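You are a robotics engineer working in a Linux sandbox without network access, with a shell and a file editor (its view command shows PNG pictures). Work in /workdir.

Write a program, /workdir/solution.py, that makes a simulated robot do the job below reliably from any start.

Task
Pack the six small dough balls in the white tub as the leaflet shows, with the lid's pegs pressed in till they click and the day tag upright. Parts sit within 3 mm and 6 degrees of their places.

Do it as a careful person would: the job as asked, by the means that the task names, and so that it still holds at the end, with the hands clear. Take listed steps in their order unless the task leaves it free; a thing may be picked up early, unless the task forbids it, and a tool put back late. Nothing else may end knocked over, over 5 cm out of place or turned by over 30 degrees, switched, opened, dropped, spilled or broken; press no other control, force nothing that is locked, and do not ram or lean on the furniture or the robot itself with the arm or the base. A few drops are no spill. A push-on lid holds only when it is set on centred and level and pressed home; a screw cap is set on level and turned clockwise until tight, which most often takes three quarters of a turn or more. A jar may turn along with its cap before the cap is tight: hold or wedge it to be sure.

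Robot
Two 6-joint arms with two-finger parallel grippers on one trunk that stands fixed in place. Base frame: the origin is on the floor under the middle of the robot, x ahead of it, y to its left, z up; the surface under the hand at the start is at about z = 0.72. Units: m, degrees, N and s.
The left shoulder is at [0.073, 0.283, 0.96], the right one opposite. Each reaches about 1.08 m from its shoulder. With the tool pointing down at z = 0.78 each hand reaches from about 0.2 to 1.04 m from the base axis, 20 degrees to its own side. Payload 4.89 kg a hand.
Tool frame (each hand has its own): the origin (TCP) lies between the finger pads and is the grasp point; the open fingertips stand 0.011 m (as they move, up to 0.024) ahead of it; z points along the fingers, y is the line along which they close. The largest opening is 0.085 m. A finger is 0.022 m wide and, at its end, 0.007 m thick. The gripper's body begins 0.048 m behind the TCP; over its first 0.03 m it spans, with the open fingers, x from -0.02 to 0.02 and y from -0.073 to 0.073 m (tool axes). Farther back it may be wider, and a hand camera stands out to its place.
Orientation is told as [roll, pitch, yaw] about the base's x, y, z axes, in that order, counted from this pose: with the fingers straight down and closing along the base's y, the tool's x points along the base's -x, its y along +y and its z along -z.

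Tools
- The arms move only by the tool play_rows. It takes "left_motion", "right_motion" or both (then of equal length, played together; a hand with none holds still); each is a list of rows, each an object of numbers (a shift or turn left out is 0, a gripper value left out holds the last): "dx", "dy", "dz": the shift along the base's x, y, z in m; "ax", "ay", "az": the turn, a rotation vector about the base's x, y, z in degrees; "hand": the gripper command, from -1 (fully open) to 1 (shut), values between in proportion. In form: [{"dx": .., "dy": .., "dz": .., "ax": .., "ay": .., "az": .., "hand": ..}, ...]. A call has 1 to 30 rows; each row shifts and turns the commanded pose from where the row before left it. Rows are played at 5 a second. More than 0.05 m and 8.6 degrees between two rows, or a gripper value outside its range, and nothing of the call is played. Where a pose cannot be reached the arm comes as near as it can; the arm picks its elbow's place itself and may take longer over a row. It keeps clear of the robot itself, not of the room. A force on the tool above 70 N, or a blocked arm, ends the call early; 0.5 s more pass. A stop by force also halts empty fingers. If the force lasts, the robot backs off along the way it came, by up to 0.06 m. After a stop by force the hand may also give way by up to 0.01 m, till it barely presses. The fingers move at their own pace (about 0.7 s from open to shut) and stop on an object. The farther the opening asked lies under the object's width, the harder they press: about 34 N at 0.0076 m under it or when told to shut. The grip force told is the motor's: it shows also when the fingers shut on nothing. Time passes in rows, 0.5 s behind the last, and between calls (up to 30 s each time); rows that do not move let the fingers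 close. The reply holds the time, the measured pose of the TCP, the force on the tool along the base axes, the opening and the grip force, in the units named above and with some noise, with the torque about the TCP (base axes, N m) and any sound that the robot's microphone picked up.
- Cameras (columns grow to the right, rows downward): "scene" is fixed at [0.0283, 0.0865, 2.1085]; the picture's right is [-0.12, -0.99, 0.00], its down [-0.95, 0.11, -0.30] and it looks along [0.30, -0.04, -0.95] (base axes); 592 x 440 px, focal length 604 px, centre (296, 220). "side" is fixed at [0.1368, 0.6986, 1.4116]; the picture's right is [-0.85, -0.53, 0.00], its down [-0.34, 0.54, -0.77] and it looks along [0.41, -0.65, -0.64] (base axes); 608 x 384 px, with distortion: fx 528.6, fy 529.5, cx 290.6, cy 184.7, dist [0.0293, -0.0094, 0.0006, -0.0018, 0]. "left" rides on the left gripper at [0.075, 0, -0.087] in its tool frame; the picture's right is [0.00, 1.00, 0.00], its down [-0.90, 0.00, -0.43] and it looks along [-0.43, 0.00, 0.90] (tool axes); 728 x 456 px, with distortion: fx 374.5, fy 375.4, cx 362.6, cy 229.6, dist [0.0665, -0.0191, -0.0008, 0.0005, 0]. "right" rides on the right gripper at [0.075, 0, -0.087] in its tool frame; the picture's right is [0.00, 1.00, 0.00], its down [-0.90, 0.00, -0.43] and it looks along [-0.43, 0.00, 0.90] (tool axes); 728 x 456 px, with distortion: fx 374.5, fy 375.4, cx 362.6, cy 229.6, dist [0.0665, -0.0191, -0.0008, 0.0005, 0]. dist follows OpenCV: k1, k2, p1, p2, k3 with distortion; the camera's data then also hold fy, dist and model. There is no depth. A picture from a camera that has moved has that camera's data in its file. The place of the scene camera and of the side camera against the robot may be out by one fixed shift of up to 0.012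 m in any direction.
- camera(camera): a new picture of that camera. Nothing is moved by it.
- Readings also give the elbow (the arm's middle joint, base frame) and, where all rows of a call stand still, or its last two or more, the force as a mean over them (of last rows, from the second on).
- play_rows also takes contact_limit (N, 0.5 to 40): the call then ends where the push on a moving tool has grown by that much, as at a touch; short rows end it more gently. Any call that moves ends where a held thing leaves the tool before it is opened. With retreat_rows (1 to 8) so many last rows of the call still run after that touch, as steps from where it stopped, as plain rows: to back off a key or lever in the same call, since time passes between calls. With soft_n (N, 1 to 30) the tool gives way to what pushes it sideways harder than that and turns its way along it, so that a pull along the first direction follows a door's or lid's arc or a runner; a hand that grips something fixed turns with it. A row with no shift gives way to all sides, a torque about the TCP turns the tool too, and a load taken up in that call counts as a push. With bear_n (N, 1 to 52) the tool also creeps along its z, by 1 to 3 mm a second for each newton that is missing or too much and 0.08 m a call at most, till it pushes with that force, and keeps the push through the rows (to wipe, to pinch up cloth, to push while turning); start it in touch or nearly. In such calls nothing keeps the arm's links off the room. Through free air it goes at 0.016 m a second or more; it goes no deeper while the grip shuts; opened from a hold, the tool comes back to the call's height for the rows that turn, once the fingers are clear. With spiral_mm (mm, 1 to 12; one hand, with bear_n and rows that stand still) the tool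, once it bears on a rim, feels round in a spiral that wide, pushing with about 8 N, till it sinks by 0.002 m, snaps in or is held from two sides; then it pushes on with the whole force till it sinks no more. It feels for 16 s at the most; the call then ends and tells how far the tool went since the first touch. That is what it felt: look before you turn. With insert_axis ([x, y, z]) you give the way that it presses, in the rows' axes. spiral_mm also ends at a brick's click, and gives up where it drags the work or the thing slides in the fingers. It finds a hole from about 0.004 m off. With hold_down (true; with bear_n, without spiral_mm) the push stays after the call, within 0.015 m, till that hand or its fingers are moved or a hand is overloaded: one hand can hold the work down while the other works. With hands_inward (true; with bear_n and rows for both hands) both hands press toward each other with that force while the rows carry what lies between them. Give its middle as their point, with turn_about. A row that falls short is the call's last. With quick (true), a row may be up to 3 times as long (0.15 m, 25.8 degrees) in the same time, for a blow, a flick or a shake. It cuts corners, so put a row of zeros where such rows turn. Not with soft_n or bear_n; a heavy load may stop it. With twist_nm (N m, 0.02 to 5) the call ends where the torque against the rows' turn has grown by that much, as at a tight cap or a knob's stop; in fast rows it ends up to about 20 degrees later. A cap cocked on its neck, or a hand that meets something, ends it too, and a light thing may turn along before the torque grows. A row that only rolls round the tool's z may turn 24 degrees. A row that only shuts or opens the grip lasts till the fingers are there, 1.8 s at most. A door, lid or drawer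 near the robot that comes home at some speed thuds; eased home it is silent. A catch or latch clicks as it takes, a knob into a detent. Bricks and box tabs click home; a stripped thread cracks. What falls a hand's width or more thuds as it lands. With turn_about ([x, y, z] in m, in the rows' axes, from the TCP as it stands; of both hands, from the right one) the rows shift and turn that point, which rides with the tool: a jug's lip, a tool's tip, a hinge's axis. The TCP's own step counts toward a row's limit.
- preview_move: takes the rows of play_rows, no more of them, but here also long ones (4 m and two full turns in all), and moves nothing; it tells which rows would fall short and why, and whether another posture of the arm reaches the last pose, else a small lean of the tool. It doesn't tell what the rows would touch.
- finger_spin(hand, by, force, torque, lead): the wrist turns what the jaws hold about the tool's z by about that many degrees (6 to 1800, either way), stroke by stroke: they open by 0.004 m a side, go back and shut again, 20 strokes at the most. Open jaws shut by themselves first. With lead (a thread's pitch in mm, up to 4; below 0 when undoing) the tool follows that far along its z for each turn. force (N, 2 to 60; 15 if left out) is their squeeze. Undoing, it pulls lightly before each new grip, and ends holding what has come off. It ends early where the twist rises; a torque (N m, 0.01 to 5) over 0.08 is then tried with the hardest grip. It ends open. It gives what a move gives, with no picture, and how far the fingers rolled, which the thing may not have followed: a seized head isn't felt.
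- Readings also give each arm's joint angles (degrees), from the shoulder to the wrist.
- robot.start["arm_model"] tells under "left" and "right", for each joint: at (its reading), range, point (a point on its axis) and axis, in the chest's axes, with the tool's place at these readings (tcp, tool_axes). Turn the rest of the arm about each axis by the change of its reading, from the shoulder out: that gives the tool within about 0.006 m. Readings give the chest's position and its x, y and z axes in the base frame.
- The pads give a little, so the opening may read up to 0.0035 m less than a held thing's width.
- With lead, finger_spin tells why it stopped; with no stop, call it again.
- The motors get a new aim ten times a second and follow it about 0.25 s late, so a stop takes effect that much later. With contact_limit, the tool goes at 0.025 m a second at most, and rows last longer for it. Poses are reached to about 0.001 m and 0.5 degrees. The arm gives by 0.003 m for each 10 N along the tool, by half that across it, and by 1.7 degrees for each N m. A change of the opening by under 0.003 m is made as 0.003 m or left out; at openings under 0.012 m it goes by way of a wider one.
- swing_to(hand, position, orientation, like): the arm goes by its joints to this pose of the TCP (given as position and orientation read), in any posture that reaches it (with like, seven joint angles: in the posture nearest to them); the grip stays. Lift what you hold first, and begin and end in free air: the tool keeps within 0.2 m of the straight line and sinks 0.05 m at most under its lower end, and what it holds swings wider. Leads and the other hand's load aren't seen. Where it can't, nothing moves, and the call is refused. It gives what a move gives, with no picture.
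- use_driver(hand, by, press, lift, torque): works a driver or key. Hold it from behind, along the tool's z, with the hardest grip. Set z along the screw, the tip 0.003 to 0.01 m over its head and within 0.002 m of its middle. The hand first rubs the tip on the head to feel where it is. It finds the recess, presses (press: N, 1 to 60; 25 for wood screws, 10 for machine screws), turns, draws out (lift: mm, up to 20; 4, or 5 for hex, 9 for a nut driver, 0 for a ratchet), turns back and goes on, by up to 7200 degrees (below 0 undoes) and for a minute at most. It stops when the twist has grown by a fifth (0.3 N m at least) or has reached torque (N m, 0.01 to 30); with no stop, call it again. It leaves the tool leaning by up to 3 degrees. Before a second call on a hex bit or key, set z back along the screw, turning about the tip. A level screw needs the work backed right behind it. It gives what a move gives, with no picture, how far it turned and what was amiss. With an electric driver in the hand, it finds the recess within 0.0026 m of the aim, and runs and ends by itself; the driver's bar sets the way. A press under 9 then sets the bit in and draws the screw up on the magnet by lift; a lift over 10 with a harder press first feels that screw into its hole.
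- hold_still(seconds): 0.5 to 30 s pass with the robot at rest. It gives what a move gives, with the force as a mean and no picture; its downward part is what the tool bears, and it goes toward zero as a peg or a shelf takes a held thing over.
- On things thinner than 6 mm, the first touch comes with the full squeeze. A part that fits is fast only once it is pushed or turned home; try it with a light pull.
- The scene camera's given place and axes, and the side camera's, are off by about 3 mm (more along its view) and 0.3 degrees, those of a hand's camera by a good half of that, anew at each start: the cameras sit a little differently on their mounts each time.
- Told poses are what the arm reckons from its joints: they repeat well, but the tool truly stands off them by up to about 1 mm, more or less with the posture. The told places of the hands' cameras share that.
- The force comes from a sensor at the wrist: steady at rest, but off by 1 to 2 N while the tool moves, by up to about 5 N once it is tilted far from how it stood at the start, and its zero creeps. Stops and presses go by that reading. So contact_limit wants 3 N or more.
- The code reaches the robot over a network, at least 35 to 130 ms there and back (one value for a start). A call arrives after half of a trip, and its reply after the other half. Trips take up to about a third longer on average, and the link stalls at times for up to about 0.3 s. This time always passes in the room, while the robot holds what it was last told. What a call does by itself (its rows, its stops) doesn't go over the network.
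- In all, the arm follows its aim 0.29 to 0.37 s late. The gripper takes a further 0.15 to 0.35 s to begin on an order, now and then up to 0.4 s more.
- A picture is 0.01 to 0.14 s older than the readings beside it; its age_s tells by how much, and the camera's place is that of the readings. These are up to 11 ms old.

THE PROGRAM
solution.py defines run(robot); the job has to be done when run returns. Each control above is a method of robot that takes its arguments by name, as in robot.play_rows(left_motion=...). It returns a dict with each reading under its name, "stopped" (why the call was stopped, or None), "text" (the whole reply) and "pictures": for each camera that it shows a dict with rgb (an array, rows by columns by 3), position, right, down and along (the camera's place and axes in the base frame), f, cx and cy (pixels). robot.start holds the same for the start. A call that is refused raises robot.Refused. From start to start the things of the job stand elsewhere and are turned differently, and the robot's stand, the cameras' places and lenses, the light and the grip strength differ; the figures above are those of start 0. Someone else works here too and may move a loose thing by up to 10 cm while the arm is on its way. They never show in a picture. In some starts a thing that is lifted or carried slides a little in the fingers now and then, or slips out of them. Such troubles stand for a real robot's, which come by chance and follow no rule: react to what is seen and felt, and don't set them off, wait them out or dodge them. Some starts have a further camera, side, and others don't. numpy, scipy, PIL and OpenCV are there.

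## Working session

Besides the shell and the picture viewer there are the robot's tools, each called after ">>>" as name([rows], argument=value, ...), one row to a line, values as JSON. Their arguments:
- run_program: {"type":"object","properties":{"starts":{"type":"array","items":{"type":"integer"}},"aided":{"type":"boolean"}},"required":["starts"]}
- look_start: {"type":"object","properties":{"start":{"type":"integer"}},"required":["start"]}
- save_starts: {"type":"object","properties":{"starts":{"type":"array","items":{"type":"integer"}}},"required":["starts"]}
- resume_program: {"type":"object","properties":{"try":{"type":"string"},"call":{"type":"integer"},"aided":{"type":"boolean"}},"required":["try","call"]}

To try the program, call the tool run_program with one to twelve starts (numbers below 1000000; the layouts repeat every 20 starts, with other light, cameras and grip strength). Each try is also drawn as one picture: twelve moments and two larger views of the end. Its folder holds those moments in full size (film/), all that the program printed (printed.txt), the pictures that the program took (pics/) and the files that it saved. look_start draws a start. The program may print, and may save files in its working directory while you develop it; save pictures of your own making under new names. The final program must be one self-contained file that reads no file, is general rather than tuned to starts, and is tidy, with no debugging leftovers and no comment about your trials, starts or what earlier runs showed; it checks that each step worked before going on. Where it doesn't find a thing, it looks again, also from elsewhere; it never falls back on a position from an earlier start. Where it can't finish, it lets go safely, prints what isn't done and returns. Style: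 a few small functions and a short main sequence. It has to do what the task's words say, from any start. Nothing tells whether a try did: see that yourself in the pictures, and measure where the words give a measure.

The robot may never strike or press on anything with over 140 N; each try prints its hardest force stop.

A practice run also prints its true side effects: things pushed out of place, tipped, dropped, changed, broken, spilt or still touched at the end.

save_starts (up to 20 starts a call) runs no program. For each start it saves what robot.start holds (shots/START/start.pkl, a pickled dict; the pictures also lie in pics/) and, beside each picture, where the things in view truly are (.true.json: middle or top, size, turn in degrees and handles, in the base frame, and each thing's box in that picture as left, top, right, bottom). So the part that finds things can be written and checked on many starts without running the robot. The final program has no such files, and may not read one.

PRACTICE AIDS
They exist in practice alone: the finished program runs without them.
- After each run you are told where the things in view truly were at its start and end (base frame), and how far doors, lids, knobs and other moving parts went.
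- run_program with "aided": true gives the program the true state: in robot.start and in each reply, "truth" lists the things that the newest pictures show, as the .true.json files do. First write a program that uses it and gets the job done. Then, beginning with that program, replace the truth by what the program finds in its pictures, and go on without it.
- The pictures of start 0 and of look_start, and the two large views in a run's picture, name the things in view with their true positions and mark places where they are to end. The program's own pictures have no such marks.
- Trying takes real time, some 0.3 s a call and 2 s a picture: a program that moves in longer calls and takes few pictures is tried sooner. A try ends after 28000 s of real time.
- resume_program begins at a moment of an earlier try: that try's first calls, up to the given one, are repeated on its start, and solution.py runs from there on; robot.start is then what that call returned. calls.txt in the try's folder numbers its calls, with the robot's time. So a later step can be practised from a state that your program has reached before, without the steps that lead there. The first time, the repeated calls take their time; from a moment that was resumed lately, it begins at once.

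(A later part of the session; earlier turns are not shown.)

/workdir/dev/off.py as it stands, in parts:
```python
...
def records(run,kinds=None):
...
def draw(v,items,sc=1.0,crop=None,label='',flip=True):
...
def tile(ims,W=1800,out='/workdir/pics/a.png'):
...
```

>>> run_program(starts=[29,33,3,7,8,11,12,14,15,16,17,18], aided=true)

```text
start 29: the program ran to its end; ended at 326 s after 165 calls; force stops 0; side effects: none; picture: runs/022_start29/film.png
truly, at the start (base frame, m): white dough tub middle [0.446, -0.13, 0.746], turned -86.0 degrees; long divider middle [0.317, -0.134, 0.743], turned -86.0 degrees; short divider middle [0.281, -0.136, 0.743], turned -86.0 degrees; short divider middle [0.245, -0.139, 0.743], turned -86.0 degrees; small dough ball middle [0.305, 0.174, 0.741], turned 104.0 degrees; small dough ball middle [0.325, 0.096, 0.741], turned 154.0 degrees; small dough ball middle [0.383, 0.193, 0.741], turned -156.0 degrees; small dough ball middle [0.402, 0.115, 0.741], turned -106.0 degrees; small dough ball middle [0.461, 0.212, 0.741], turned -56.0 degrees; small dough ball middle [0.48, 0.134, 0.741], turned -6.0 degrees; blue tub lid middle [0.447, -0.386, 0.736], turned -2.0 degrees; yellow day tag middle [0.238, -0.379, 0.748], turned -96.0 degrees; red locking peg middle [0.248, -0.282, 0.741], turned 84.0 degrees; red locking peg middle [0.243, -0.325, 0.741], turned 84.0 degrees; oiled steel tray middle [0.393, 0.154, 0.724], turned -76.0 degrees; brown takeaway box lid flap middle [0.49, -0.537, 0.721], turned to 0.0 degrees (shut 90.0, open 0.0)
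truly, at the end (base frame, m): white dough tub middle [0.446, -0.13, 0.746], turned -86.0 degrees; long divider middle [0.34, -0.134, 0.732], turned -86.0 degrees; short divider middle [0.281, -0.136, 0.743], turned -86.0 degrees; short divider middle [0.245, -0.139, 0.743], turned -86.0 degrees; small dough ball middle [0.305, 0.174, 0.741], turned 104.0 degrees; small dough ball middle [0.325, 0.096, 0.741], turned 154.0 degrees; small dough ball middle [0.383, 0.193, 0.741], turned -156.0 degrees; small dough ball middle [0.402, 0.115, 0.741], turned -106.0 degrees; small dough ball middle [0.461, 0.212, 0.741], turned -56.0 degrees; small dough ball middle [0.48, 0.134, 0.741], turned -6.0 degrees; blue tub lid middle [0.447, -0.386, 0.736], turned -2.0 degrees; yellow day tag middle [0.238, -0.379, 0.748], turned -96.0 degrees; red locking peg middle [0.248, -0.282, 0.741], turned 84.0 degrees; red locking peg middle [0.243, -0.325, 0.741], turned 84.0 degrees; red seal ring middle [0.495, 0.575, 0.724], turned 90.0 degrees; brown takeaway box left lid wing middle [0.378, -0.632, 0.721], turned to 0.0 degrees (shut 90.0, open 0.0)
truly, parts that move: brown takeaway box lid flap turns from 90 (shut) to 0 (open) degrees: 0 at the start, 0 to 0 on the way, 0 at the end; brown takeaway box left lid wing turns from 90 (shut) to 0 (open) degrees: 0 at the start, 0 to 0 on the way, 0 at the end; brown takeaway box lid turns from 90 (shut) to 0 (open) degrees: 0 at the start, 0 to 0 on the way, 0 at the end
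long divider: it is not between the fingers; looking again
Stopped: the long divider doesn't get to its place. Not in place: long divider, short divider, short divider, dough ball, dough ball, dough ball, dough ball, dough ball, dough ball, lid, peg, peg, day tag

start 33: the program ran to its end; ended at 331 s after 179 calls; force stops 0; side effects: none; picture: runs/022_start33/film.png
truly, at the start (base frame, m): white dough tub middle [0.471, -0.096, 0.746], turned -94.0 degrees; long divider middle [0.319, -0.072, 0.743], turned -77.0 degrees; short divider middle [0.284, -0.08, 0.743], turned -77.0 degrees; short divider middle [0.249, -0.088, 0.743], turned -77.0 degrees; small dough ball middle [0.348, 0.225, 0.741], turned 82.0 degrees; small dough ball middle [0.336, 0.146, 0.741], turned 132.0 degrees; small dough ball middle [0.427, 0.214, 0.741], turned -178.0 degrees; small dough ball middle [0.416, 0.135, 0.741], turned -128.0 degrees; small dough ball middle [0.506, 0.202, 0.741], turned -78.0 degrees; small dough ball middle [0.495, 0.123, 0.741], turned -28.0 degrees; blue tub lid middle [0.441, -0.341, 0.736], turned -2.0 degrees; yellow day tag middle [0.262, -0.35, 0.748], turned -87.0 degrees; red locking peg middle [0.257, -0.253, 0.741], turned 93.0 degrees; red locking peg middle [0.26, -0.296, 0.741], turned 93.0 degrees; leaflet middle [0.728, -0.147, 0.841], turned -90.0 degrees; brown takeaway box lid flap middle [0.49, -0.487, 0.721], turned to 0.0 degrees (shut 90.0, open 0.0)
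truly, at the end (base frame, m): white dough tub middle [0.471, -0.096, 0.746], turned -94.0 degrees; long divider middle [0.354, -0.082, 0.722], turned -78.0 degrees; short divider middle [0.283, -0.08, 0.743], turned -77.0 degrees; short divider middle [0.248, -0.088, 0.743], turned -77.0 degrees; small dough ball middle [0.348, 0.225, 0.741], turned 82.0 degrees; small dough ball middle [0.336, 0.146, 0.741], turned 132.0 degrees; small dough ball middle [0.427, 0.214, 0.741], turned -178.0 degrees; small dough ball middle [0.416, 0.135, 0.741], turned -128.0 degrees; small dough ball middle [0.506, 0.202, 0.741], turned -78.0 degrees; small dough ball middle [0.495, 0.123, 0.741], turned -28.0 degrees; blue tub lid middle [0.441, -0.341, 0.736], turned -2.0 degrees; yellow day tag middle [0.262, -0.35, 0.748], turned -87.0 degrees; red locking peg middle [0.257, -0.253, 0.741], turned 93.0 degrees; red locking peg middle [0.26, -0.296, 0.741], turned 93.0 degrees; brown takeaway box left lid wing middle [0.378, -0.582, 0.721], turned to 0.0 degrees (shut 90.0, open 0.0); red seal ring middle [0.495, 0.625, 0.724], turned 90.0 degrees
truly, parts that move: brown takeaway box lid flap turns from 90 (shut) to 0 (open) degrees: 0 at the start, 0 to 0 on the way, 0 at the end; brown takeaway box left lid wing turns from 90 (shut) to 0 (open) degrees: 0 at the start, 0 to 0 on the way, 0 at the end; brown takeaway box lid turns from 90 (shut) to 0 (open) degrees: 0 at the start, 0 to 0 on the way, 0 at the end
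long divider: it is not between the fingers; looking again
Stopped: the long divider doesn't get to its place. Not in place: long divider, short divider, short divider, dough ball, dough ball, dough ball, dough ball, dough ball, dough ball, lid, peg, peg, day tag

start 3: the program ran to its end; ended at 1607 s after 1002 calls; force stops 0; side effects: none; picture: runs/022_start3/film.png
truly, at the start (base frame, m): white dough tub middle [0.567, 0.01, 0.746], turned -95.0 degrees; long divider middle [0.416, 0.064, 0.743], turned -89.0 degrees; short divider middle [0.38, 0.063, 0.743], turned -89.0 degrees; short divider middle [0.344, 0.063, 0.743], turned -89.0 degrees; small dough ball middle [0.452, 0.345, 0.741], turned 79.0 degrees; small dough ball middle [0.437, 0.267, 0.741], turned 129.0 degrees; small dough ball middle [0.53, 0.33, 0.741], turned 179.0 degrees; small dough ball middle [0.515, 0.252, 0.741], turned -131.0 degrees; small dough ball middle [0.609, 0.315, 0.741], turned -81.0 degrees; small dough ball middle [0.594, 0.237, 0.741], turned -31.0 degrees; blue tub lid middle [0.544, -0.241, 0.736], turned -5.0 degrees; yellow day tag middle [0.359, -0.28, 0.748], turned -76.0 degrees; red locking peg middle [0.336, -0.186, 0.741], turned 104.0 degrees; red locking peg middle [0.346, -0.228, 0.741], turned 104.0 degrees; oiled steel tray middle [0.523, 0.291, 0.724], turned -101.0 degrees; brown takeaway box lid flap middle [0.59, -0.387, 0.721], turned to 0.0 degrees (shut 90.0, open 0.0)
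truly, at the end (base frame, m): white dough tub middle [0.564, 0.009, 0.746], turned -94.0 degrees; long divider middle [0.573, 0.008, 0.741], turned -94.0 degrees; short divider middle [0.57, -0.027, 0.741], turned 176.0 degrees; short divider middle [0.576, 0.044, 0.741], turned -4.0 degrees; small dough ball middle [0.617, 0.079, 0.741], turned -4.0 degrees; small dough ball middle [0.604, -0.068, 0.741], turned 80.0 degrees; small dough ball middle [0.53, -0.061, 0.741], turned 130.0 degrees; small dough ball middle [0.541, 0.082, 0.744], turned -78.0 degrees; small dough ball middle [0.536, 0.01, 0.741], turned 177.0 degrees; small dough ball middle [0.61, 0.004, 0.741], turned -50.0 degrees; blue tub lid middle [0.544, -0.241, 0.736], turned -5.0 degrees; yellow day tag middle [0.359, -0.28, 0.748], turned -76.0 degrees; red locking peg middle [0.336, -0.186, 0.741], turned 104.0 degrees; red locking peg middle [0.346, -0.228, 0.741], turned 104.0 degrees; brown takeaway box left back ear middle [0.467, -0.589, 0.721], turned to 0.0 degrees (shut 90.0, open 0.0); brown takeaway box left side middle [0.467, -0.697, 0.721], turned to 0.0 degrees (shut 90.0, open 0.0)
truly, parts that move: brown takeaway box lid flap turns from 90 (shut) to 0 (open) degrees: 0 at the start, 0 to 0 on the way, 0 at the end; brown takeaway box left back ear turns from 90 (shut) to 0 (open) degrees: 0 at the start, 0 to 0 on the way, 0 at the end; brown takeaway box left side turns from 90 (shut) to 0 (open) degrees: 0 at the start, 0 to 0 on the way, 0 at the end
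short divider: it is not between the fingers; looking again
short divider: it is not between the fingers; looking again
dough ball: it is not between the fingers; looking again
dough ball: it is not between the fingers; looking again
dough ball: it is not between the fingers; looking again
dough ball: it is not between the fingers; looking again
dough ball: it is not in its place; looking again
dough ball: it is not between the fingers; looking again
dough ball: it is not between the fingers; looking again
Stopped: the dough ball doesn't get to its place. Not in place: dough ball, dough ball, lid, peg, peg, day tag

start 7: the program ran to its end; ended at 329 s after 179 calls; force stops 0; side effects: none; picture: runs/022_start7/film.png
truly, at the start (base frame, m): white dough tub middle [0.606, -0.145, 0.746], turned -99.0 degrees; long divider middle [0.446, -0.129, 0.743], turned -92.0 degrees; short divider middle [0.41, -0.128, 0.743], turned -92.0 degrees; short divider middle [0.374, -0.127, 0.743], turned -92.0 degrees; small dough ball middle [0.519, 0.186, 0.741], turned 78.0 degrees; small dough ball middle [0.502, 0.108, 0.741], turned 128.0 degrees; small dough ball middle [0.597, 0.169, 0.741], turned 178.0 degrees; small dough ball middle [0.58, 0.091, 0.741], turned -132.0 degrees; small dough ball middle [0.675, 0.153, 0.741], turned -82.0 degrees; small dough ball middle [0.659, 0.075, 0.741], turned -32.0 degrees; blue tub lid middle [0.595, -0.39, 0.736], turned 0.0 degrees; yellow day tag middle [0.4, -0.404, 0.748], turned -88.0 degrees; red locking peg middle [0.397, -0.308, 0.741], turned 92.0 degrees; red locking peg middle [0.398, -0.351, 0.741], turned 92.0 degrees; oiled steel tray middle [0.589, 0.13, 0.724], turned -102.0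 degrees; peg holder middle [0.399, -0.363, 0.729], turned -88.0 degrees
truly, at the end (base frame, m): white dough tub middle [0.606, -0.145, 0.746], turned -99.0 degrees; long divider middle [0.488, -0.138, 0.722], turned -96.0 degrees; short divider middle [0.41, -0.128, 0.743], turned -92.0 degrees; short divider middle [0.374, -0.127, 0.743], turned -92.0 degrees; small dough ball middle [0.519, 0.186, 0.741], turned 78.0 degrees; small dough ball middle [0.502, 0.108, 0.741], turned 128.0 degrees; small dough ball middle [0.597, 0.169, 0.741], turned 178.0 degrees; small dough ball middle [0.58, 0.091, 0.741], turned -132.0 degrees; small dough ball middle [0.675, 0.153, 0.741], turned -82.0 degrees; small dough ball middle [0.659, 0.075, 0.741], turned -32.0 degrees; blue tub lid middle [0.595, -0.39, 0.736], turned 0.0 degrees; yellow day tag middle [0.4, -0.404, 0.748], turned -88.0 degrees; red locking peg middle [0.397, -0.308, 0.741], turned 92.0 degrees; red locking peg middle [0.398, -0.351, 0.741], turned 92.0 degrees; brown takeaway box left lid wing middle [0.528, -0.632, 0.721], turned to 0.0 degrees (shut 90.0, open 0.0); brown takeaway box left back ear middle [0.517, -0.739, 0.721], turned to 0.0 degrees (shut 90.0, open 0.0)
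truly, parts that move: brown takeaway box left lid wing turns from 90 (shut) to 0 (open) degrees: 0 at the start, 0 to 0 on the way, 0 at the end; brown takeaway box lid turns from 90 (shut) to 0 (open) degrees: 0 at the start, 0 to 0 on the way, 0 at the end; brown takeaway box lid flap turns from 90 (shut) to 0 (open) degrees: 0 at the start, 0 to 0 on the way, 0 at the end; brown takeaway box left back ear turns from 90 (shut) to 0 (open) degrees: 0 at the start, 0 to 0 on the way, 0 at the end
long divider: it is not between the fingers; looking again
Stopped: the long divider doesn't get to its place. Not in place: long divider, short divider, short divider, dough ball, dough ball, dough ball, dough ball, dough ball, dough ball, lid, peg, peg, day tag

start 8: the program ran to its end; ended at 389 s after 223 calls; force stops 0; side effects: none; picture: runs/022_start8/film.png
truly, at the start (base frame, m): white dough tub middle [0.581, -0.065, 0.746], turned -95.0 degrees; long divider middle [0.426, -0.056, 0.743], turned -107.0 degrees; short divider middle [0.392, -0.045, 0.743], turned -107.0 degrees; short divider middle [0.358, -0.035, 0.743], turned -107.0 degrees; small dough ball middle [0.407, 0.255, 0.741], turned 79.0 degrees; small dough ball middle [0.392, 0.177, 0.741], turned 129.0 degrees; small dough ball middle [0.486, 0.24, 0.741], turned 179.0 degrees; small dough ball middle [0.471, 0.162, 0.741], turned -131.0 degrees; small dough ball middle [0.564, 0.225, 0.741], turned -81.0 degrees; small dough ball middle [0.549, 0.147, 0.741], turned -31.0 degrees; blue tub lid middle [0.543, -0.324, 0.736], turned -10.0 degrees; yellow day tag middle [0.359, -0.348, 0.748], turned -84.0 degrees; red locking peg middle [0.349, -0.251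, 0.741], turned 96.0 degrees; red locking peg middle [0.353, -0.294, 0.741], turned 96.0 degrees; oiled steel tray middle [0.478, 0.201, 0.724], turned -101.0 degrees; leaflet middle [0.831, -0.165, 0.841], turned -91.0 degrees
truly, at the end (base frame, m): white dough tub middle [0.579, -0.066, 0.746], turned -95.0 degrees; long divider middle [0.589, -0.066, 0.741], turned -95.0 degrees; short divider middle [0.585, -0.103, 0.741], turned 175.0 degrees; short divider middle [0.474, -0.016, 0.725], turned -111.0 degrees; small dough ball middle [0.407, 0.255, 0.741], turned 79.0 degrees; small dough ball middle [0.392, 0.177, 0.741], turned 129.0 degrees; small dough ball middle [0.486, 0.24, 0.741], turned 179.0 degrees; small dough ball middle [0.471, 0.162, 0.741], turned -131.0 degrees; small dough ball middle [0.564, 0.225, 0.741], turned -81.0 degrees; small dough ball middle [0.549, 0.147, 0.741], turned -31.0 degrees; blue tub lid middle [0.543, -0.324, 0.736], turned -10.0 degrees; yellow day tag middle [0.359, -0.348, 0.748], turned -84.0 degrees; red locking peg middle [0.349, -0.251, 0.741], turned 96.0 degrees; red locking peg middle [0.353, -0.294, 0.741], turned 96.0 degrees; brown takeaway box left lid wing middle [0.478, -0.582, 0.721], turned to 0.0 degrees (shut 90.0, open 0.0); brown takeaway box left back ear middle [0.467, -0.689, 0.721], turned to 0.0 degrees (shut 90.0, open 0.0)
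truly, parts that move: brown takeaway box left lid wing turns from 90 (shut) to 0 (open) degrees: 0 at the start, 0 to 0 on the way, 0 at the end; brown takeaway box lid turns from 90 (shut) to 0 (open) degrees: 0 at the start, 0 to 0 on the way, 0 at the end; brown takeaway box left back ear turns from 90 (shut) to 0 (open) degrees: 0 at the start, 0 to 0 on the way, 0 at the end
short divider: it is not between the fingers; looking again
Stopped: the short divider doesn't get to its place. Not in place: short divider, dough ball, dough ball, dough ball, dough ball, dough ball, dough ball, lid, peg, peg, day tag

start 11: the program ran to its end; ended at 529 s after 296 calls; force stops 0; side effects: none; picture: runs/022_start11/film.png
truly, at the start (base frame, m): white dough tub middle [0.751, -0.048, 0.746], turned -87.0 degrees; long divider middle [0.618, -0.111, 0.743], turned -95.0 degrees; short divider middle [0.583, -0.108, 0.743], turned -95.0 degrees; short divider middle [0.547, -0.105, 0.743], turned -95.0 degrees; small dough ball middle [0.638, 0.252, 0.741], turned 89.0 degrees; small dough ball middle [0.637, 0.172, 0.741], turned 139.0 degrees; small dough ball middle [0.718, 0.251, 0.741], turned -171.0 degrees; small dough ball middle [0.717, 0.171, 0.741], turned -121.0 degrees; small dough ball middle [0.798, 0.25, 0.741], turned -71.0 degrees; small dough ball middle [0.797, 0.17, 0.741], turned -21.0 degrees; blue tub lid middle [0.741, -0.342, 0.736], turned 2.0 degrees; yellow day tag middle [0.537, -0.368, 0.748], turned -106.0 degrees; red locking peg middle [0.564, -0.274, 0.741], turned 74.0 degrees; red locking peg middle [0.552, -0.316, 0.741], turned 74.0 degrees; oiled steel tray middle [0.718, 0.211, 0.724], turned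 -91.0 degrees; divider rack middle [0.583, -0.108, 0.729], turned -95.0 degrees
truly, at the end (base frame, m): white dough tub middle [0.75, -0.048, 0.746], turned -87.0 degrees; long divider middle [0.759, -0.048, 0.741], turned -87.0 degrees; short divider middle [0.761, -0.083, 0.741], turned 3.0 degrees; short divider middle [0.648, -0.024, 0.731], turned -89.0 degrees; small dough ball middle [0.638, 0.252, 0.741], turned 89.0 degrees; small dough ball middle [0.637, 0.172, 0.741], turned 139.0 degrees; small dough ball middle [0.718, 0.251, 0.741], turned -171.0 degrees; small dough ball middle [0.717, 0.171, 0.741], turned -121.0 degrees; small dough ball middle [0.798, 0.25, 0.741], turned -71.0 degrees; small dough ball middle [0.797, 0.17, 0.741], turned -21.0 degrees; blue tub lid middle [0.741, -0.342, 0.736], turned 2.0 degrees; yellow day tag middle [0.537, -0.368, 0.748], turned -106.0 degrees; red locking peg middle [0.564, -0.274, 0.741], turned 74.0 degrees; red locking peg middle [0.552, -0.316, 0.741], turned 74.0 degrees; brown takeaway box left lid wing middle [0.678, -0.582, 0.721], turned to 0.0 degrees (shut 90.0, open 0.0); brown takeaway box left back ear middle [0.667, -0.689, 0.721], turned to 0.0 degrees (shut 90.0, open 0.0)
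truly, parts that move: brown takeaway box left lid wing turns from 90 (shut) to 0 (open) degrees: 0 at the start, 0 to 0 on the way, 0 at the end; brown takeaway box left back ear turns from 90 (shut) to 0 (open) degrees: 0 at the start, 0 to 0 on the way, 0 at the end; brown takeaway box lid flap turns from 90 (shut) to 0 (open) degrees: 0 at the start, 0 to 0 on the way, 0 at the end
long divider: it is not between the fingers; looking again
short divider: it is not between the fingers; looking again
Stopped: the short divider doesn't get to its place. Not in place: short divider, dough ball, dough ball, dough ball, dough ball, dough ball, dough ball, lid, peg, peg, day tag

start 12: the program ran to its end; ended at 333 s after 172 calls; force stops 0; side effects: none; picture: runs/022_start12/film.png
truly, at the start (base frame, m): white dough tub middle [0.484, -0.004, 0.746], turned -94.0 degrees; long divider middle [0.355, -0.01, 0.743], turned -91.0 degrees; short divider middle [0.319, -0.009, 0.743], turned -91.0 degrees; short divider middle [0.283, -0.009, 0.743], turned -91.0 degrees; small dough ball middle [0.335, 0.311, 0.741], turned 106.0 degrees; small dough ball middle [0.357, 0.234, 0.741], turned 156.0 degrees; small dough ball middle [0.412, 0.332, 0.741], turned -154.0 degrees; small dough ball middle [0.434, 0.255, 0.741], turned -104.0 degrees; small dough ball middle [0.489, 0.354, 0.741], turned -54.0 degrees; small dough ball middle [0.511, 0.277, 0.741], turned -4.0 degrees; blue tub lid middle [0.445, -0.24, 0.736], turned 0.0 degrees; yellow day tag middle [0.26, -0.267, 0.748], turned -77.0 degrees; red locking peg middle [0.239, -0.173, 0.741], turned 103.0 degrees; red locking peg middle [0.248, -0.215, 0.741], turned 103.0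 degrees; leaflet middle [0.741, -0.042, 0.841], turned -97.0 degrees; rice dough plug middle [0.575, 0.645, 0.737], turned 90.0 degrees
truly, at the end (base frame, m): white dough tub middle [0.484, -0.004, 0.746], turned -94.0 degrees; long divider middle [0.381, -0.004, 0.732], turned -87.0 degrees; short divider middle [0.319, -0.009, 0.743], turned -91.0 degrees; short divider middle [0.283, -0.009, 0.743], turned -91.0 degrees; small dough ball middle [0.335, 0.311, 0.741], turned 106.0 degrees; small dough ball middle [0.357, 0.234, 0.741], turned 156.0 degrees; small dough ball middle [0.412, 0.332, 0.741], turned -154.0 degrees; small dough ball middle [0.434, 0.255, 0.741], turned -104.0 degrees; small dough ball middle [0.489, 0.354, 0.741], turned -54.0 degrees; small dough ball middle [0.511, 0.277, 0.741], turned -4.0 degrees; blue tub lid middle [0.445, -0.24, 0.736], turned 0.0 degrees; yellow day tag middle [0.26, -0.267, 0.748], turned -77.0 degrees; red locking peg middle [0.239, -0.173, 0.741], turned 103.0 degrees; red locking peg middle [0.248, -0.215, 0.741], turned 103.0 degrees; brown takeaway box back wall middle [0.49, -0.588, 0.721], turned to -0.0 degrees (shut 90.0, open 0.0); brown takeaway box left back ear middle [0.367, -0.589, 0.721], turned to 0.0 degrees (shut 90.0, open 0.0)
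truly, parts that move: brown takeaway box back wall turns from 90 (shut) to 0 (open) degrees: -0 at the start, -0 to -0 on the way, -0 at the end; brown takeaway box left back ear turns from 90 (shut) to 0 (open) degrees: 0 at the start, 0 to 0 on the way, 0 at the end; brown takeaway box lid flap turns from 90 (shut) to 0 (open) degrees: 0 at the start, 0 to 0 on the way, 0 at the end
long divider: it is not between the fingers; looking again
Stopped: the long divider doesn't get to its place. Not in place: long divider, short divider, short divider, dough ball, dough ball, dough ball, dough ball, dough ball, dough ball, lid, peg, peg, day tag

start 14: the program ran to its end; ended at 319 s after 172 calls; force stops 0; side effects: none; picture: runs/022_start14/film.png
truly, at the start (base frame, m): white dough tub middle [0.534, 0.003, 0.746], turned -92.0 degrees; long divider middle [0.404, -0.014, 0.743], turned -95.0 degrees; short divider middle [0.368, -0.011, 0.743], turned -95.0 degrees; short divider middle [0.332, -0.007, 0.743], turned -95.0 degrees; small dough ball middle [0.404, 0.316, 0.741], turned 83.0 degrees; small dough ball middle [0.395, 0.237, 0.741], turned 133.0 degrees; small dough ball middle [0.484, 0.306, 0.741], turned -177.0 degrees; small dough ball middle [0.474, 0.227, 0.741], turned -127.0 degrees; small dough ball middle [0.563, 0.297, 0.741], turned -77.0 degrees; small dough ball middle [0.553, 0.217, 0.741], turned -27.0 degrees; blue tub lid middle [0.535, -0.236, 0.736], turned 1.0 degrees; yellow day tag middle [0.291, -0.276, 0.748], turned -119.0 degrees; red locking peg middle [0.339, -0.191, 0.741], turned 61.0 degrees; red locking peg middle [0.318, -0.229, 0.741], turned 61.0 degrees; brown takeaway box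 lid flap middle [0.54, -0.387, 0.721], turned to 0.0 degrees (shut 90.0, open 0.0); oiled steel tray middle [0.479, 0.267, 0.724], turned -97.0 degrees
truly, at the end (base frame, m): white dough tub middle [0.534, 0.003, 0.746], turned -92.0 degrees; long divider middle [0.431, -0.004, 0.73], turned -95.0 degrees; short divider middle [0.367, -0.011, 0.743], turned -95.0 degrees; short divider middle [0.332, -0.007, 0.743], turned -95.0 degrees; small dough ball middle [0.404, 0.316, 0.741], turned 83.0 degrees; small dough ball middle [0.395, 0.237, 0.741], turned 133.0 degrees; small dough ball middle [0.484, 0.306, 0.741], turned -177.0 degrees; small dough ball middle [0.474, 0.227, 0.741], turned -127.0 degrees; small dough ball middle [0.563, 0.297, 0.741], turned -77.0 degrees; small dough ball middle [0.553, 0.217, 0.741], turned -27.0 degrees; blue tub lid middle [0.535, -0.236, 0.736], turned 1.0 degrees; yellow day tag middle [0.291, -0.276, 0.748], turned -119.0 degrees; red locking peg middle [0.339, -0.191, 0.741], turned 61.0 degrees; red locking peg middle [0.318, -0.229, 0.741], turned 61.0 degrees; brown takeaway box left back ear middle [0.417, -0.589, 0.721], turned to 0.0 degrees (shut 90.0, open 0.0); brown takeaway box left side middle [0.417, -0.697, 0.721], turned to 0.0 degrees (shut 90.0, open 0.0)
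truly, parts that move: brown takeaway box lid flap turns from 90 (shut) to 0 (open) degrees: 0 at the start, 0 to 0 on the way, 0 at the end; brown takeaway box left back ear turns from 90 (shut) to 0 (open) degrees: 0 at the start, 0 to 0 on the way, 0 at the end; brown takeaway box left side turns from 90 (shut) to 0 (open) degrees: 0 at the start, 0 to 0 on the way, 0 at the end
long divider: it is not between the fingers; looking again
Stopped: the long divider doesn't get to its place. Not in place: long divider, short divider, short divider, dough ball, dough ball, dough ball, dough ball, dough ball, dough ball, lid, peg, peg, day tag

start 15: the program ran to its end; ended at 1302 s after 865 calls; force stops 0; side effects: none; picture: runs/022_start15/film.png
truly, at the start (base frame, m): white dough tub middle [0.521, 0.04, 0.746], turned -91.0 degrees; long divider middle [0.39, 0.052, 0.743], turned -98.0 degrees; short divider middle [0.354, 0.057, 0.743], turned -98.0 degrees; short divider middle [0.318, 0.062, 0.743], turned -98.0 degrees; small dough ball middle [0.37, 0.355, 0.741], turned 93.0 degrees; small dough ball middle [0.375, 0.275, 0.741], turned 143.0 degrees; small dough ball middle [0.45, 0.36, 0.741], turned -167.0 degrees; small dough ball middle [0.454, 0.28, 0.741], turned -117.0 degrees; small dough ball middle [0.529, 0.365, 0.741], turned -67.0 degrees; small dough ball middle [0.534, 0.285, 0.741], turned -17.0 degrees; blue tub lid middle [0.481, -0.204, 0.736], turned -6.0 degrees; yellow day tag middle [0.279, -0.258, 0.748], turned -98.0 degrees; red locking peg middle [0.292, -0.162, 0.741], turned 82.0 degrees; red locking peg middle [0.286, -0.205, 0.741], turned 82.0 degrees; brown takeaway box lid flap middle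 [0.54, -0.387, 0.721], turned to 0.0 degrees (shut 90.0, open 0.0); leaflet middle [0.748, 0.116, 0.841], turned -90.0 degrees
truly, at the end (base frame, m): white dough tub middle [0.519, 0.039, 0.746], turned -91.0 degrees; long divider middle [0.528, 0.039, 0.741], turned -91.0 degrees; short divider middle [0.528, 0.002, 0.741], turned 179.0 degrees; short divider middle [0.529, 0.075, 0.741], turned 179.0 degrees; small dough ball middle [0.494, 0.111, 0.741], turned 29.0 degrees; small dough ball middle [0.564, -0.034, 0.741], turned 97.0 degrees; small dough ball middle [0.492, 0.04, 0.741], turned 132.0 degrees; small dough ball middle [0.49, -0.032, 0.741], turned 142.0 degrees; small dough ball middle [0.566, 0.039, 0.741], turned 168.0 degrees; small dough ball middle [0.567, 0.11, 0.741], turned 77.0 degrees; blue tub lid middle [0.527, 0.026, 0.788], turned 85.0 degrees; yellow day tag middle [0.279, -0.258, 0.748], turned -98.0 degrees; red locking peg middle [0.292, -0.162, 0.741], turned 82.0 degrees; red locking peg middle [0.286, -0.205, 0.741], turned 82.0 degrees; brown takeaway box left back ear middle [0.417, -0.589, 0.721], turned to 0.0 degrees (shut 90.0, open 0.0); brown takeaway box left side middle [0.417, -0.697, 0.721], turned to 0.0 degrees (shut 90.0, open 0.0)
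truly, parts that move: brown takeaway box lid flap turns from 90 (shut) to 0 (open) degrees: 0 at the start, 0 to 0 on the way, 0 at the end; brown takeaway box left lid wing turns from 90 (shut) to 0 (open) degrees: 0 at the start, 0 to 0 on the way, 0 at the end; brown takeaway box lid turns from 90 (shut) to 0 (open) degrees: 0 at the start, 0 to 0 on the way, 0 at the end; brown takeaway box back wall turns from 90 (shut) to 0 (open) degrees: -0 at the start, -0 to -0 on the way, -0 at the end; brown takeaway box right lid wing turns from 90 (shut) to 0 (open) degrees: 0 at the start, 0 to 0 on the way, 0 at the end; brown takeaway box left back ear turns from 90 (shut) to 0 (open) degrees: 0 at the start, 0 to 0 on the way, 0 at the end; brown takeaway box left side turns from 90 (shut) to 0 (open) degrees: 0 at the start, 0 to 0 on the way, 0 at the end
dough ball: it is not between the fingers; looking again
dough ball: it is not between the fingers; looking again
dough ball: it is not between the fingers; looking again
dough ball: it is not where it was; looking again
dough ball: it is not between the fingers; looking again
lid: it is not between the fingers; looking again
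Stopped: the tub is not to be seen. Not in place: lid, peg, peg, day tag

start 16: the program ran to its end; ended at 1322 s after 839 calls; force stops 0; side effects: none; picture: runs/022_start16/film.png
truly, at the start (base frame, m): white dough tub middle [0.593, 0.001, 0.746], turned -92.0 degrees; long divider middle [0.456, 0.002, 0.743], turned -89.0 degrees; short divider middle [0.42, 0.001, 0.743], turned -89.0 degrees; short divider middle [0.384, 0.0, 0.743], turned -89.0 degrees; small dough ball middle [0.469, 0.288, 0.741], turned 97.0 degrees; small dough ball middle [0.478, 0.208, 0.741], turned 147.0 degrees; small dough ball middle [0.548, 0.297, 0.741], turned -163.0 degrees; small dough ball middle [0.557, 0.218, 0.741], turned -113.0 degrees; small dough ball middle [0.628, 0.306, 0.741], turned -63.0 degrees; small dough ball middle [0.637, 0.227, 0.741], turned -13.0 degrees; blue tub lid middle [0.612, -0.243, 0.736], turned 4.0 degrees; yellow day tag middle [0.402, -0.265, 0.748], turned -106.0 degrees; red locking peg middle [0.429, -0.171, 0.741], turned 74.0 degrees; red locking peg middle [0.417, -0.213, 0.741], turned 74.0 degrees; brown takeaway box lid flap middle [0.64, -0.387, 0.721], turned to 0.0 degrees (shut 90.0, open 0.0); oiled steel tray middle [0.553, 0.257, 0.724], turned -83.0 degrees
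truly, at the end (base frame, m): white dough tub middle [0.592, 0.002, 0.746], turned -92.0 degrees; long divider middle [0.601, 0.001, 0.741], turned -92.0 degrees; short divider middle [0.6, -0.035, 0.741], turned -2.0 degrees; short divider middle [0.602, 0.037, 0.741], turned -2.0 degrees; small dough ball middle [0.564, 0.002, 0.741], turned 53.0 degrees; small dough ball middle [0.639, 0.0, 0.741], turned 115.0 degrees; small dough ball middle [0.566, 0.073, 0.741], turned 163.0 degrees; small dough ball middle [0.636, -0.072, 0.741], turned -146.0 degrees; small dough ball middle [0.641, 0.071, 0.741], turned 148.0 degrees; small dough ball middle [0.562, -0.07, 0.741], turned -60.0 degrees; blue tub lid middle [0.601, 0.002, 0.781], turned 88.0 degrees; yellow day tag middle [0.402, -0.265, 0.748], turned -106.0 degrees; red locking peg middle [0.604, 0.125, 0.775], turned 57.0 degrees; red locking peg middle [0.654, -0.127, 0.729], turned 97.0 degrees; brown takeaway box left back ear middle [0.517, -0.589, 0.721], turned to 0.0 degrees (shut 90.0, open 0.0); brown takeaway box left side middle [0.517, -0.697, 0.721], turned to 0.0 degrees (shut 90.0, open 0.0)
truly, parts that move: brown takeaway box lid flap turns from 90 (shut) to 0 (open) degrees: 0 at the start, 0 to 0 on the way, 0 at the end; brown takeaway box left back ear turns from 90 (shut) to 0 (open) degrees: 0 at the start, 0 to 0 on the way, 0 at the end; brown takeaway box left side turns from 90 (shut) to 0 (open) degrees: 0 at the start, 0 to 0 on the way, 0 at the end; brown takeaway box lid turns from 90 (shut) to 0 (open) degrees: 0 at the start, 0 to 0 on the way, 0 at the end; brown takeaway box left lid wing turns from 90 (shut) to 0 (open) degrees: 0 at the start, 0 to 0 on the way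, 0 at the end
long divider: it is not between the fingers; looking again
dough ball: it is not between the fingers; looking again
dough ball: it is not between the fingers; looking again
lid: it is not between the fingers; looking again
peg: it is not between the fingers; looking again
peg: it is not between the fingers; looking again
peg: it is not between the fingers; looking again
Stopped: the peg doesn't get to its place. Not in place: peg, day tag

start 17: the program ran to its end; ended at 760 s after 457 calls; force stops 0; side effects: none; picture: runs/022_start17/film.png
truly, at the start (base frame, m): white dough tub middle [0.534, 0.04, 0.746], turned -89.0 degrees; long divider middle [0.373, 0.041, 0.743], turned -82.0 degrees; short divider middle [0.338, 0.036, 0.743], turned -82.0 degrees; short divider middle [0.302, 0.03, 0.743], turned -82.0 degrees; small dough ball middle [0.352, 0.421, 0.741], turned 66.0 degrees; small dough ball middle [0.32, 0.348, 0.741], turned 116.0 degrees; small dough ball middle [0.426, 0.389, 0.741], turned 166.0 degrees; small dough ball middle [0.394, 0.316, 0.741], turned -144.0 degrees; small dough ball middle [0.499, 0.357, 0.741], turned -94.0 degrees; small dough ball middle [0.467, 0.284, 0.741], turned -44.0 degrees; blue tub lid middle [0.495, -0.19, 0.736], turned 0.0 degrees; yellow day tag middle [0.307, -0.219, 0.748], turned -81.0 degrees; red locking peg middle [0.292, -0.123, 0.741], turned 99.0 degrees; red locking peg middle [0.298, -0.166, 0.741], turned 99.0 degrees; leaflet middle [0.787, 0.013, 0.841], turned -85.0 degrees; rice dough plug middle [0.625, 0.695, 0.737], turned 90.0 degrees
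truly, at the end (base frame, m): white dough tub middle [0.533, 0.038, 0.746], turned -89.0 degrees; long divider middle [0.542, 0.039, 0.741], turned -89.0 degrees; short divider middle [0.543, 0.075, 0.741], turned -179.0 degrees; short divider middle [0.543, 0.002, 0.741], turned -179.0 degrees; small dough ball middle [0.352, 0.421, 0.741], turned 66.0 degrees; small dough ball middle [0.505, 0.11, 0.741], turned 91.0 degrees; small dough ball middle [0.426, 0.389, 0.741], turned 166.0 degrees; small dough ball middle [0.394, 0.316, 0.741], turned -144.0 degrees; small dough ball middle [0.499, 0.357, 0.741], turned -94.0 degrees; small dough ball middle [0.467, 0.284, 0.741], turned -44.0 degrees; blue tub lid middle [0.495, -0.19, 0.736], turned 0.0 degrees; yellow day tag middle [0.307, -0.219, 0.748], turned -81.0 degrees; red locking peg middle [0.292, -0.123, 0.741], turned 99.0 degrees; red locking peg middle [0.298, -0.166, 0.741], turned 99.0 degrees; brown takeaway box left side middle [0.417, -0.647, 0.721], turned to 0.0 degrees (shut 90.0, open 0.0); brown takeaway box left back ear middle [0.417, -0.539, 0.721], turned to 0.0 degrees (shut 90.0, open 0.0)
truly, parts that move: brown takeaway box left side turns from 90 (shut) to 0 (open) degrees: 0 at the start, 0 to 0 on the way, 0 at the end; brown takeaway box left back ear turns from 90 (shut) to 0 (open) degrees: 0 at the start, 0 to 0 on the way, 0 at the end; brown takeaway box lid flap turns from 90 (shut) to 0 (open) degrees: 0 at the start, 0 to 0 on the way, 0 at the end; brown takeaway box lid turns from 90 (shut) to 0 (open) degrees: 0 at the start, 0 to 0 on the way, 0 at the end
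dough ball: it is not between the fingers; looking again
Stopped: the dough ball doesn't get to its place. Not in place: dough ball, dough ball, dough ball, dough ball, dough ball, dough ball, lid, peg, peg, day tag

start 18: the program ran to its end; ended at 1256 s after 936 calls; force stops 0; side effects: none; picture: runs/022_start18/film.png
truly, at the start (base frame, m): white dough tub middle [0.666, -0.089, 0.746], turned -90.0 degrees; long divider middle [0.516, -0.129, 0.743], turned -95.0 degrees; short divider middle [0.48, -0.125, 0.743], turned -95.0 degrees; short divider middle [0.444, -0.122, 0.743], turned -95.0 degrees; small dough ball middle [0.568, 0.274, 0.741], turned 62.0 degrees; small dough ball middle [0.53, 0.203, 0.741], turned 112.0 degrees; small dough ball middle [0.638, 0.236, 0.741], turned 162.0 degrees; small dough ball middle [0.6, 0.165, 0.741], turned -148.0 degrees; small dough ball middle [0.709, 0.198, 0.741], turned -98.0 degrees; small dough ball middle [0.671, 0.128, 0.741], turned -48.0 degrees; blue tub lid middle [0.669, -0.341, 0.736], turned 5.0 degrees; yellow day tag middle [0.448, -0.357, 0.748], turned -90.0 degrees; red locking peg middle [0.447, -0.26, 0.741], turned 90.0 degrees; red locking peg middle [0.447, -0.303, 0.741], turned 90.0 degrees; oiled steel tray middle [0.619, 0.201, 0.724], turned -118.0 degrees; peg holder middle [0.448, -0.315, 0.729], turned -90.0 degrees
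truly, at the end (base frame, m): white dough tub middle [0.664, -0.091, 0.746], turned -90.0 degrees; long divider middle [0.673, -0.091, 0.741], turned -90.0 degrees; short divider middle [0.673, -0.127, 0.741], turned -180.0 degrees; short divider middle [0.673, -0.055, 0.741], turned 180.0 degrees; small dough ball middle [0.636, -0.019, 0.741], turned 22.0 degrees; small dough ball middle [0.636, -0.091, 0.741], turned 82.0 degrees; small dough ball middle [0.71, -0.019, 0.741], turned 120.0 degrees; small dough ball middle [0.709, -0.162, 0.741], turned -180.0 degrees; small dough ball middle [0.71, -0.091, 0.741], turned -127.0 degrees; small dough ball middle [0.634, -0.162, 0.741], turned -70.0 degrees; blue tub lid middle [0.693, -0.28, 0.761], turned 16.0 degrees; yellow day tag middle [0.448, -0.357, 0.748], turned -90.0 degrees; red locking peg middle [0.447, -0.26, 0.741], turned 90.0 degrees; red locking peg middle [0.447, -0.303, 0.741], turned 90.0 degrees; brown takeaway box left lid wing middle [0.578, -0.582, 0.721], turned to 0.0 degrees (shut 90.0, open 0.0); brown takeaway box left back ear middle [0.567, -0.689, 0.721], turned to 0.0 degrees (shut 90.0, open 0.0)
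truly, parts that move: brown takeaway box left lid wing turns from 90 (shut) to 0 (open) degrees: 0 at the start, 0 to 0 on the way, 0 at the end; brown takeaway box left back ear turns from 90 (shut) to 0 (open) degrees: 0 at the start, 0 to 0 on the way, 0 at the end; brown takeaway box lid flap turns from 90 (shut) to 0 (open) degrees: 0 at the start, 0 to 0 on the way, 0 at the end; brown takeaway box lid turns from 90 (shut) to 0 (open) degrees: 0 at the start, 0 to 0 on the way, 0 at the end
short divider: it is not between the fingers; looking again
dough ball: it is not between the fingers; looking again
dough ball: it is not between the fingers; looking again
dough ball: it is not between the fingers; looking again
lid: it is not between the fingers; looking again
Stopped: the lid doesn't get to its place. Not in place: lid, peg, peg, day tag
```

```bash
cd /workdir; for s in 29 33 7 12 14 8 11; do echo "== $s"; tac runs/022_start$s/log.txt | sed '/PRACTICE/q' | tac | grep "PRACT\|inspect\|options" | cut -c1-150 | head -4; done; cat > /tmp/a.py <<'E'
exec(open('dev/off.py').read())
ims=[]
for s in (29,33,7,12,14,8,11):
    views,shape,spot,places=[a for k,a in records(f'022_start{s}',['fallen'])][-1]
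    ims.append(draw(views[1],[],0.82,label=str(s)))
tile(ims)
E
python /tmp/a.py
```

```text
== 29
PRACTICE DROP long divider 0 [0 0 116 -180 -4 0]
  inspect long divider [353.8 -133.5 721.7 93.9 -0.1 -54.2] FREE 1.6 [0.94 0.93] | true-seen [-0.   0.5  0.3] tilt 54
  options right 0
  options left 0
== 33
PRACTICE DROP long divider 3 [0 0 116 180 -4 0]
  inspect long divider [617.8 -255.9 820.9 -128.7 -36.7 146.5] FREE 222.0 [0.02 0.01] | true-seen [-251.1  174.6  -87.5] tilt 90
  inspect long divider [337.6 -85.3 720.6 -78.2 -0.1 -85.2] FREE 1.8 [0.94 0.86] | true-seen [-0.2 -0.2  0. ] tilt 90
  options right 0
== 7
PRACTICE DROP long divider 1 [1 0 116 180 -3 0]
  inspect long divider [771.4 -270.5 794.6 37.8 42.1 18.4] FREE 0.0 [0. 0.] | true-seen [-295.2  130.1  -84.6] tilt 90
  inspect long divider [504.9 -138.9 724 83.9 0 -95.2] FREE 3.0 [0.88 0.81] | true-seen [-0.  -0.9 -0.5] tilt 90
  options right 0
== 12
PRACTICE DROP long divider 1 [0 0 116 180 -4 0]
  inspect long divider [616.2 -123.4 792.1 139 -35.7 12.8] FREE 12.5 [0.01 0.01] | true-seen [-245.   122.9  -73.6] tilt 53
  inspect long divider [395 -4.4 722 -86.9 0 53.1] FREE 0.6 [0.95 0.94] | true-seen [-0.4  1.2 -0.2] tilt 53
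  options right 0
== 14
PRACTICE DROP long divider 1 [0 0 117 -180 -3 0]
  inspect long divider [660.4 27.5 812.4 14 36.6 91.6] FREE 7.3 [0.01 0.05] | true-seen [-233.2  -14.9  -82.1] tilt 121
  inspect long divider [415.6 -3.6 738.6 -94.8 0.1 -120.8] FREE 2.0 [0.87 0.89] | true-seen [0.8 0.8 0.2] tilt 121
  options right 0
== 8
PRACTICE DROP short divider 7 [-36 -22 113 89 -5 0]
  inspect short divider [490.3 -21.7 723.7 -110.5 -0.5 83.9] FREE 1.7 [0.87 0.87] | true-seen [-0.5 -0.2 -0.5] tilt 82
  options right 0
  options left 0
== 11
PRACTICE DROP short divider 7 [-26 -51 114 75 -5 0]
  inspect short divider [662.2 -24.2 722 -89.3 0 57.7] FREE 1.0 [0.93 0.93] | true-seen [ 0.1  0.4 -0.1] tilt 58
  options left 0
  options right 0
```

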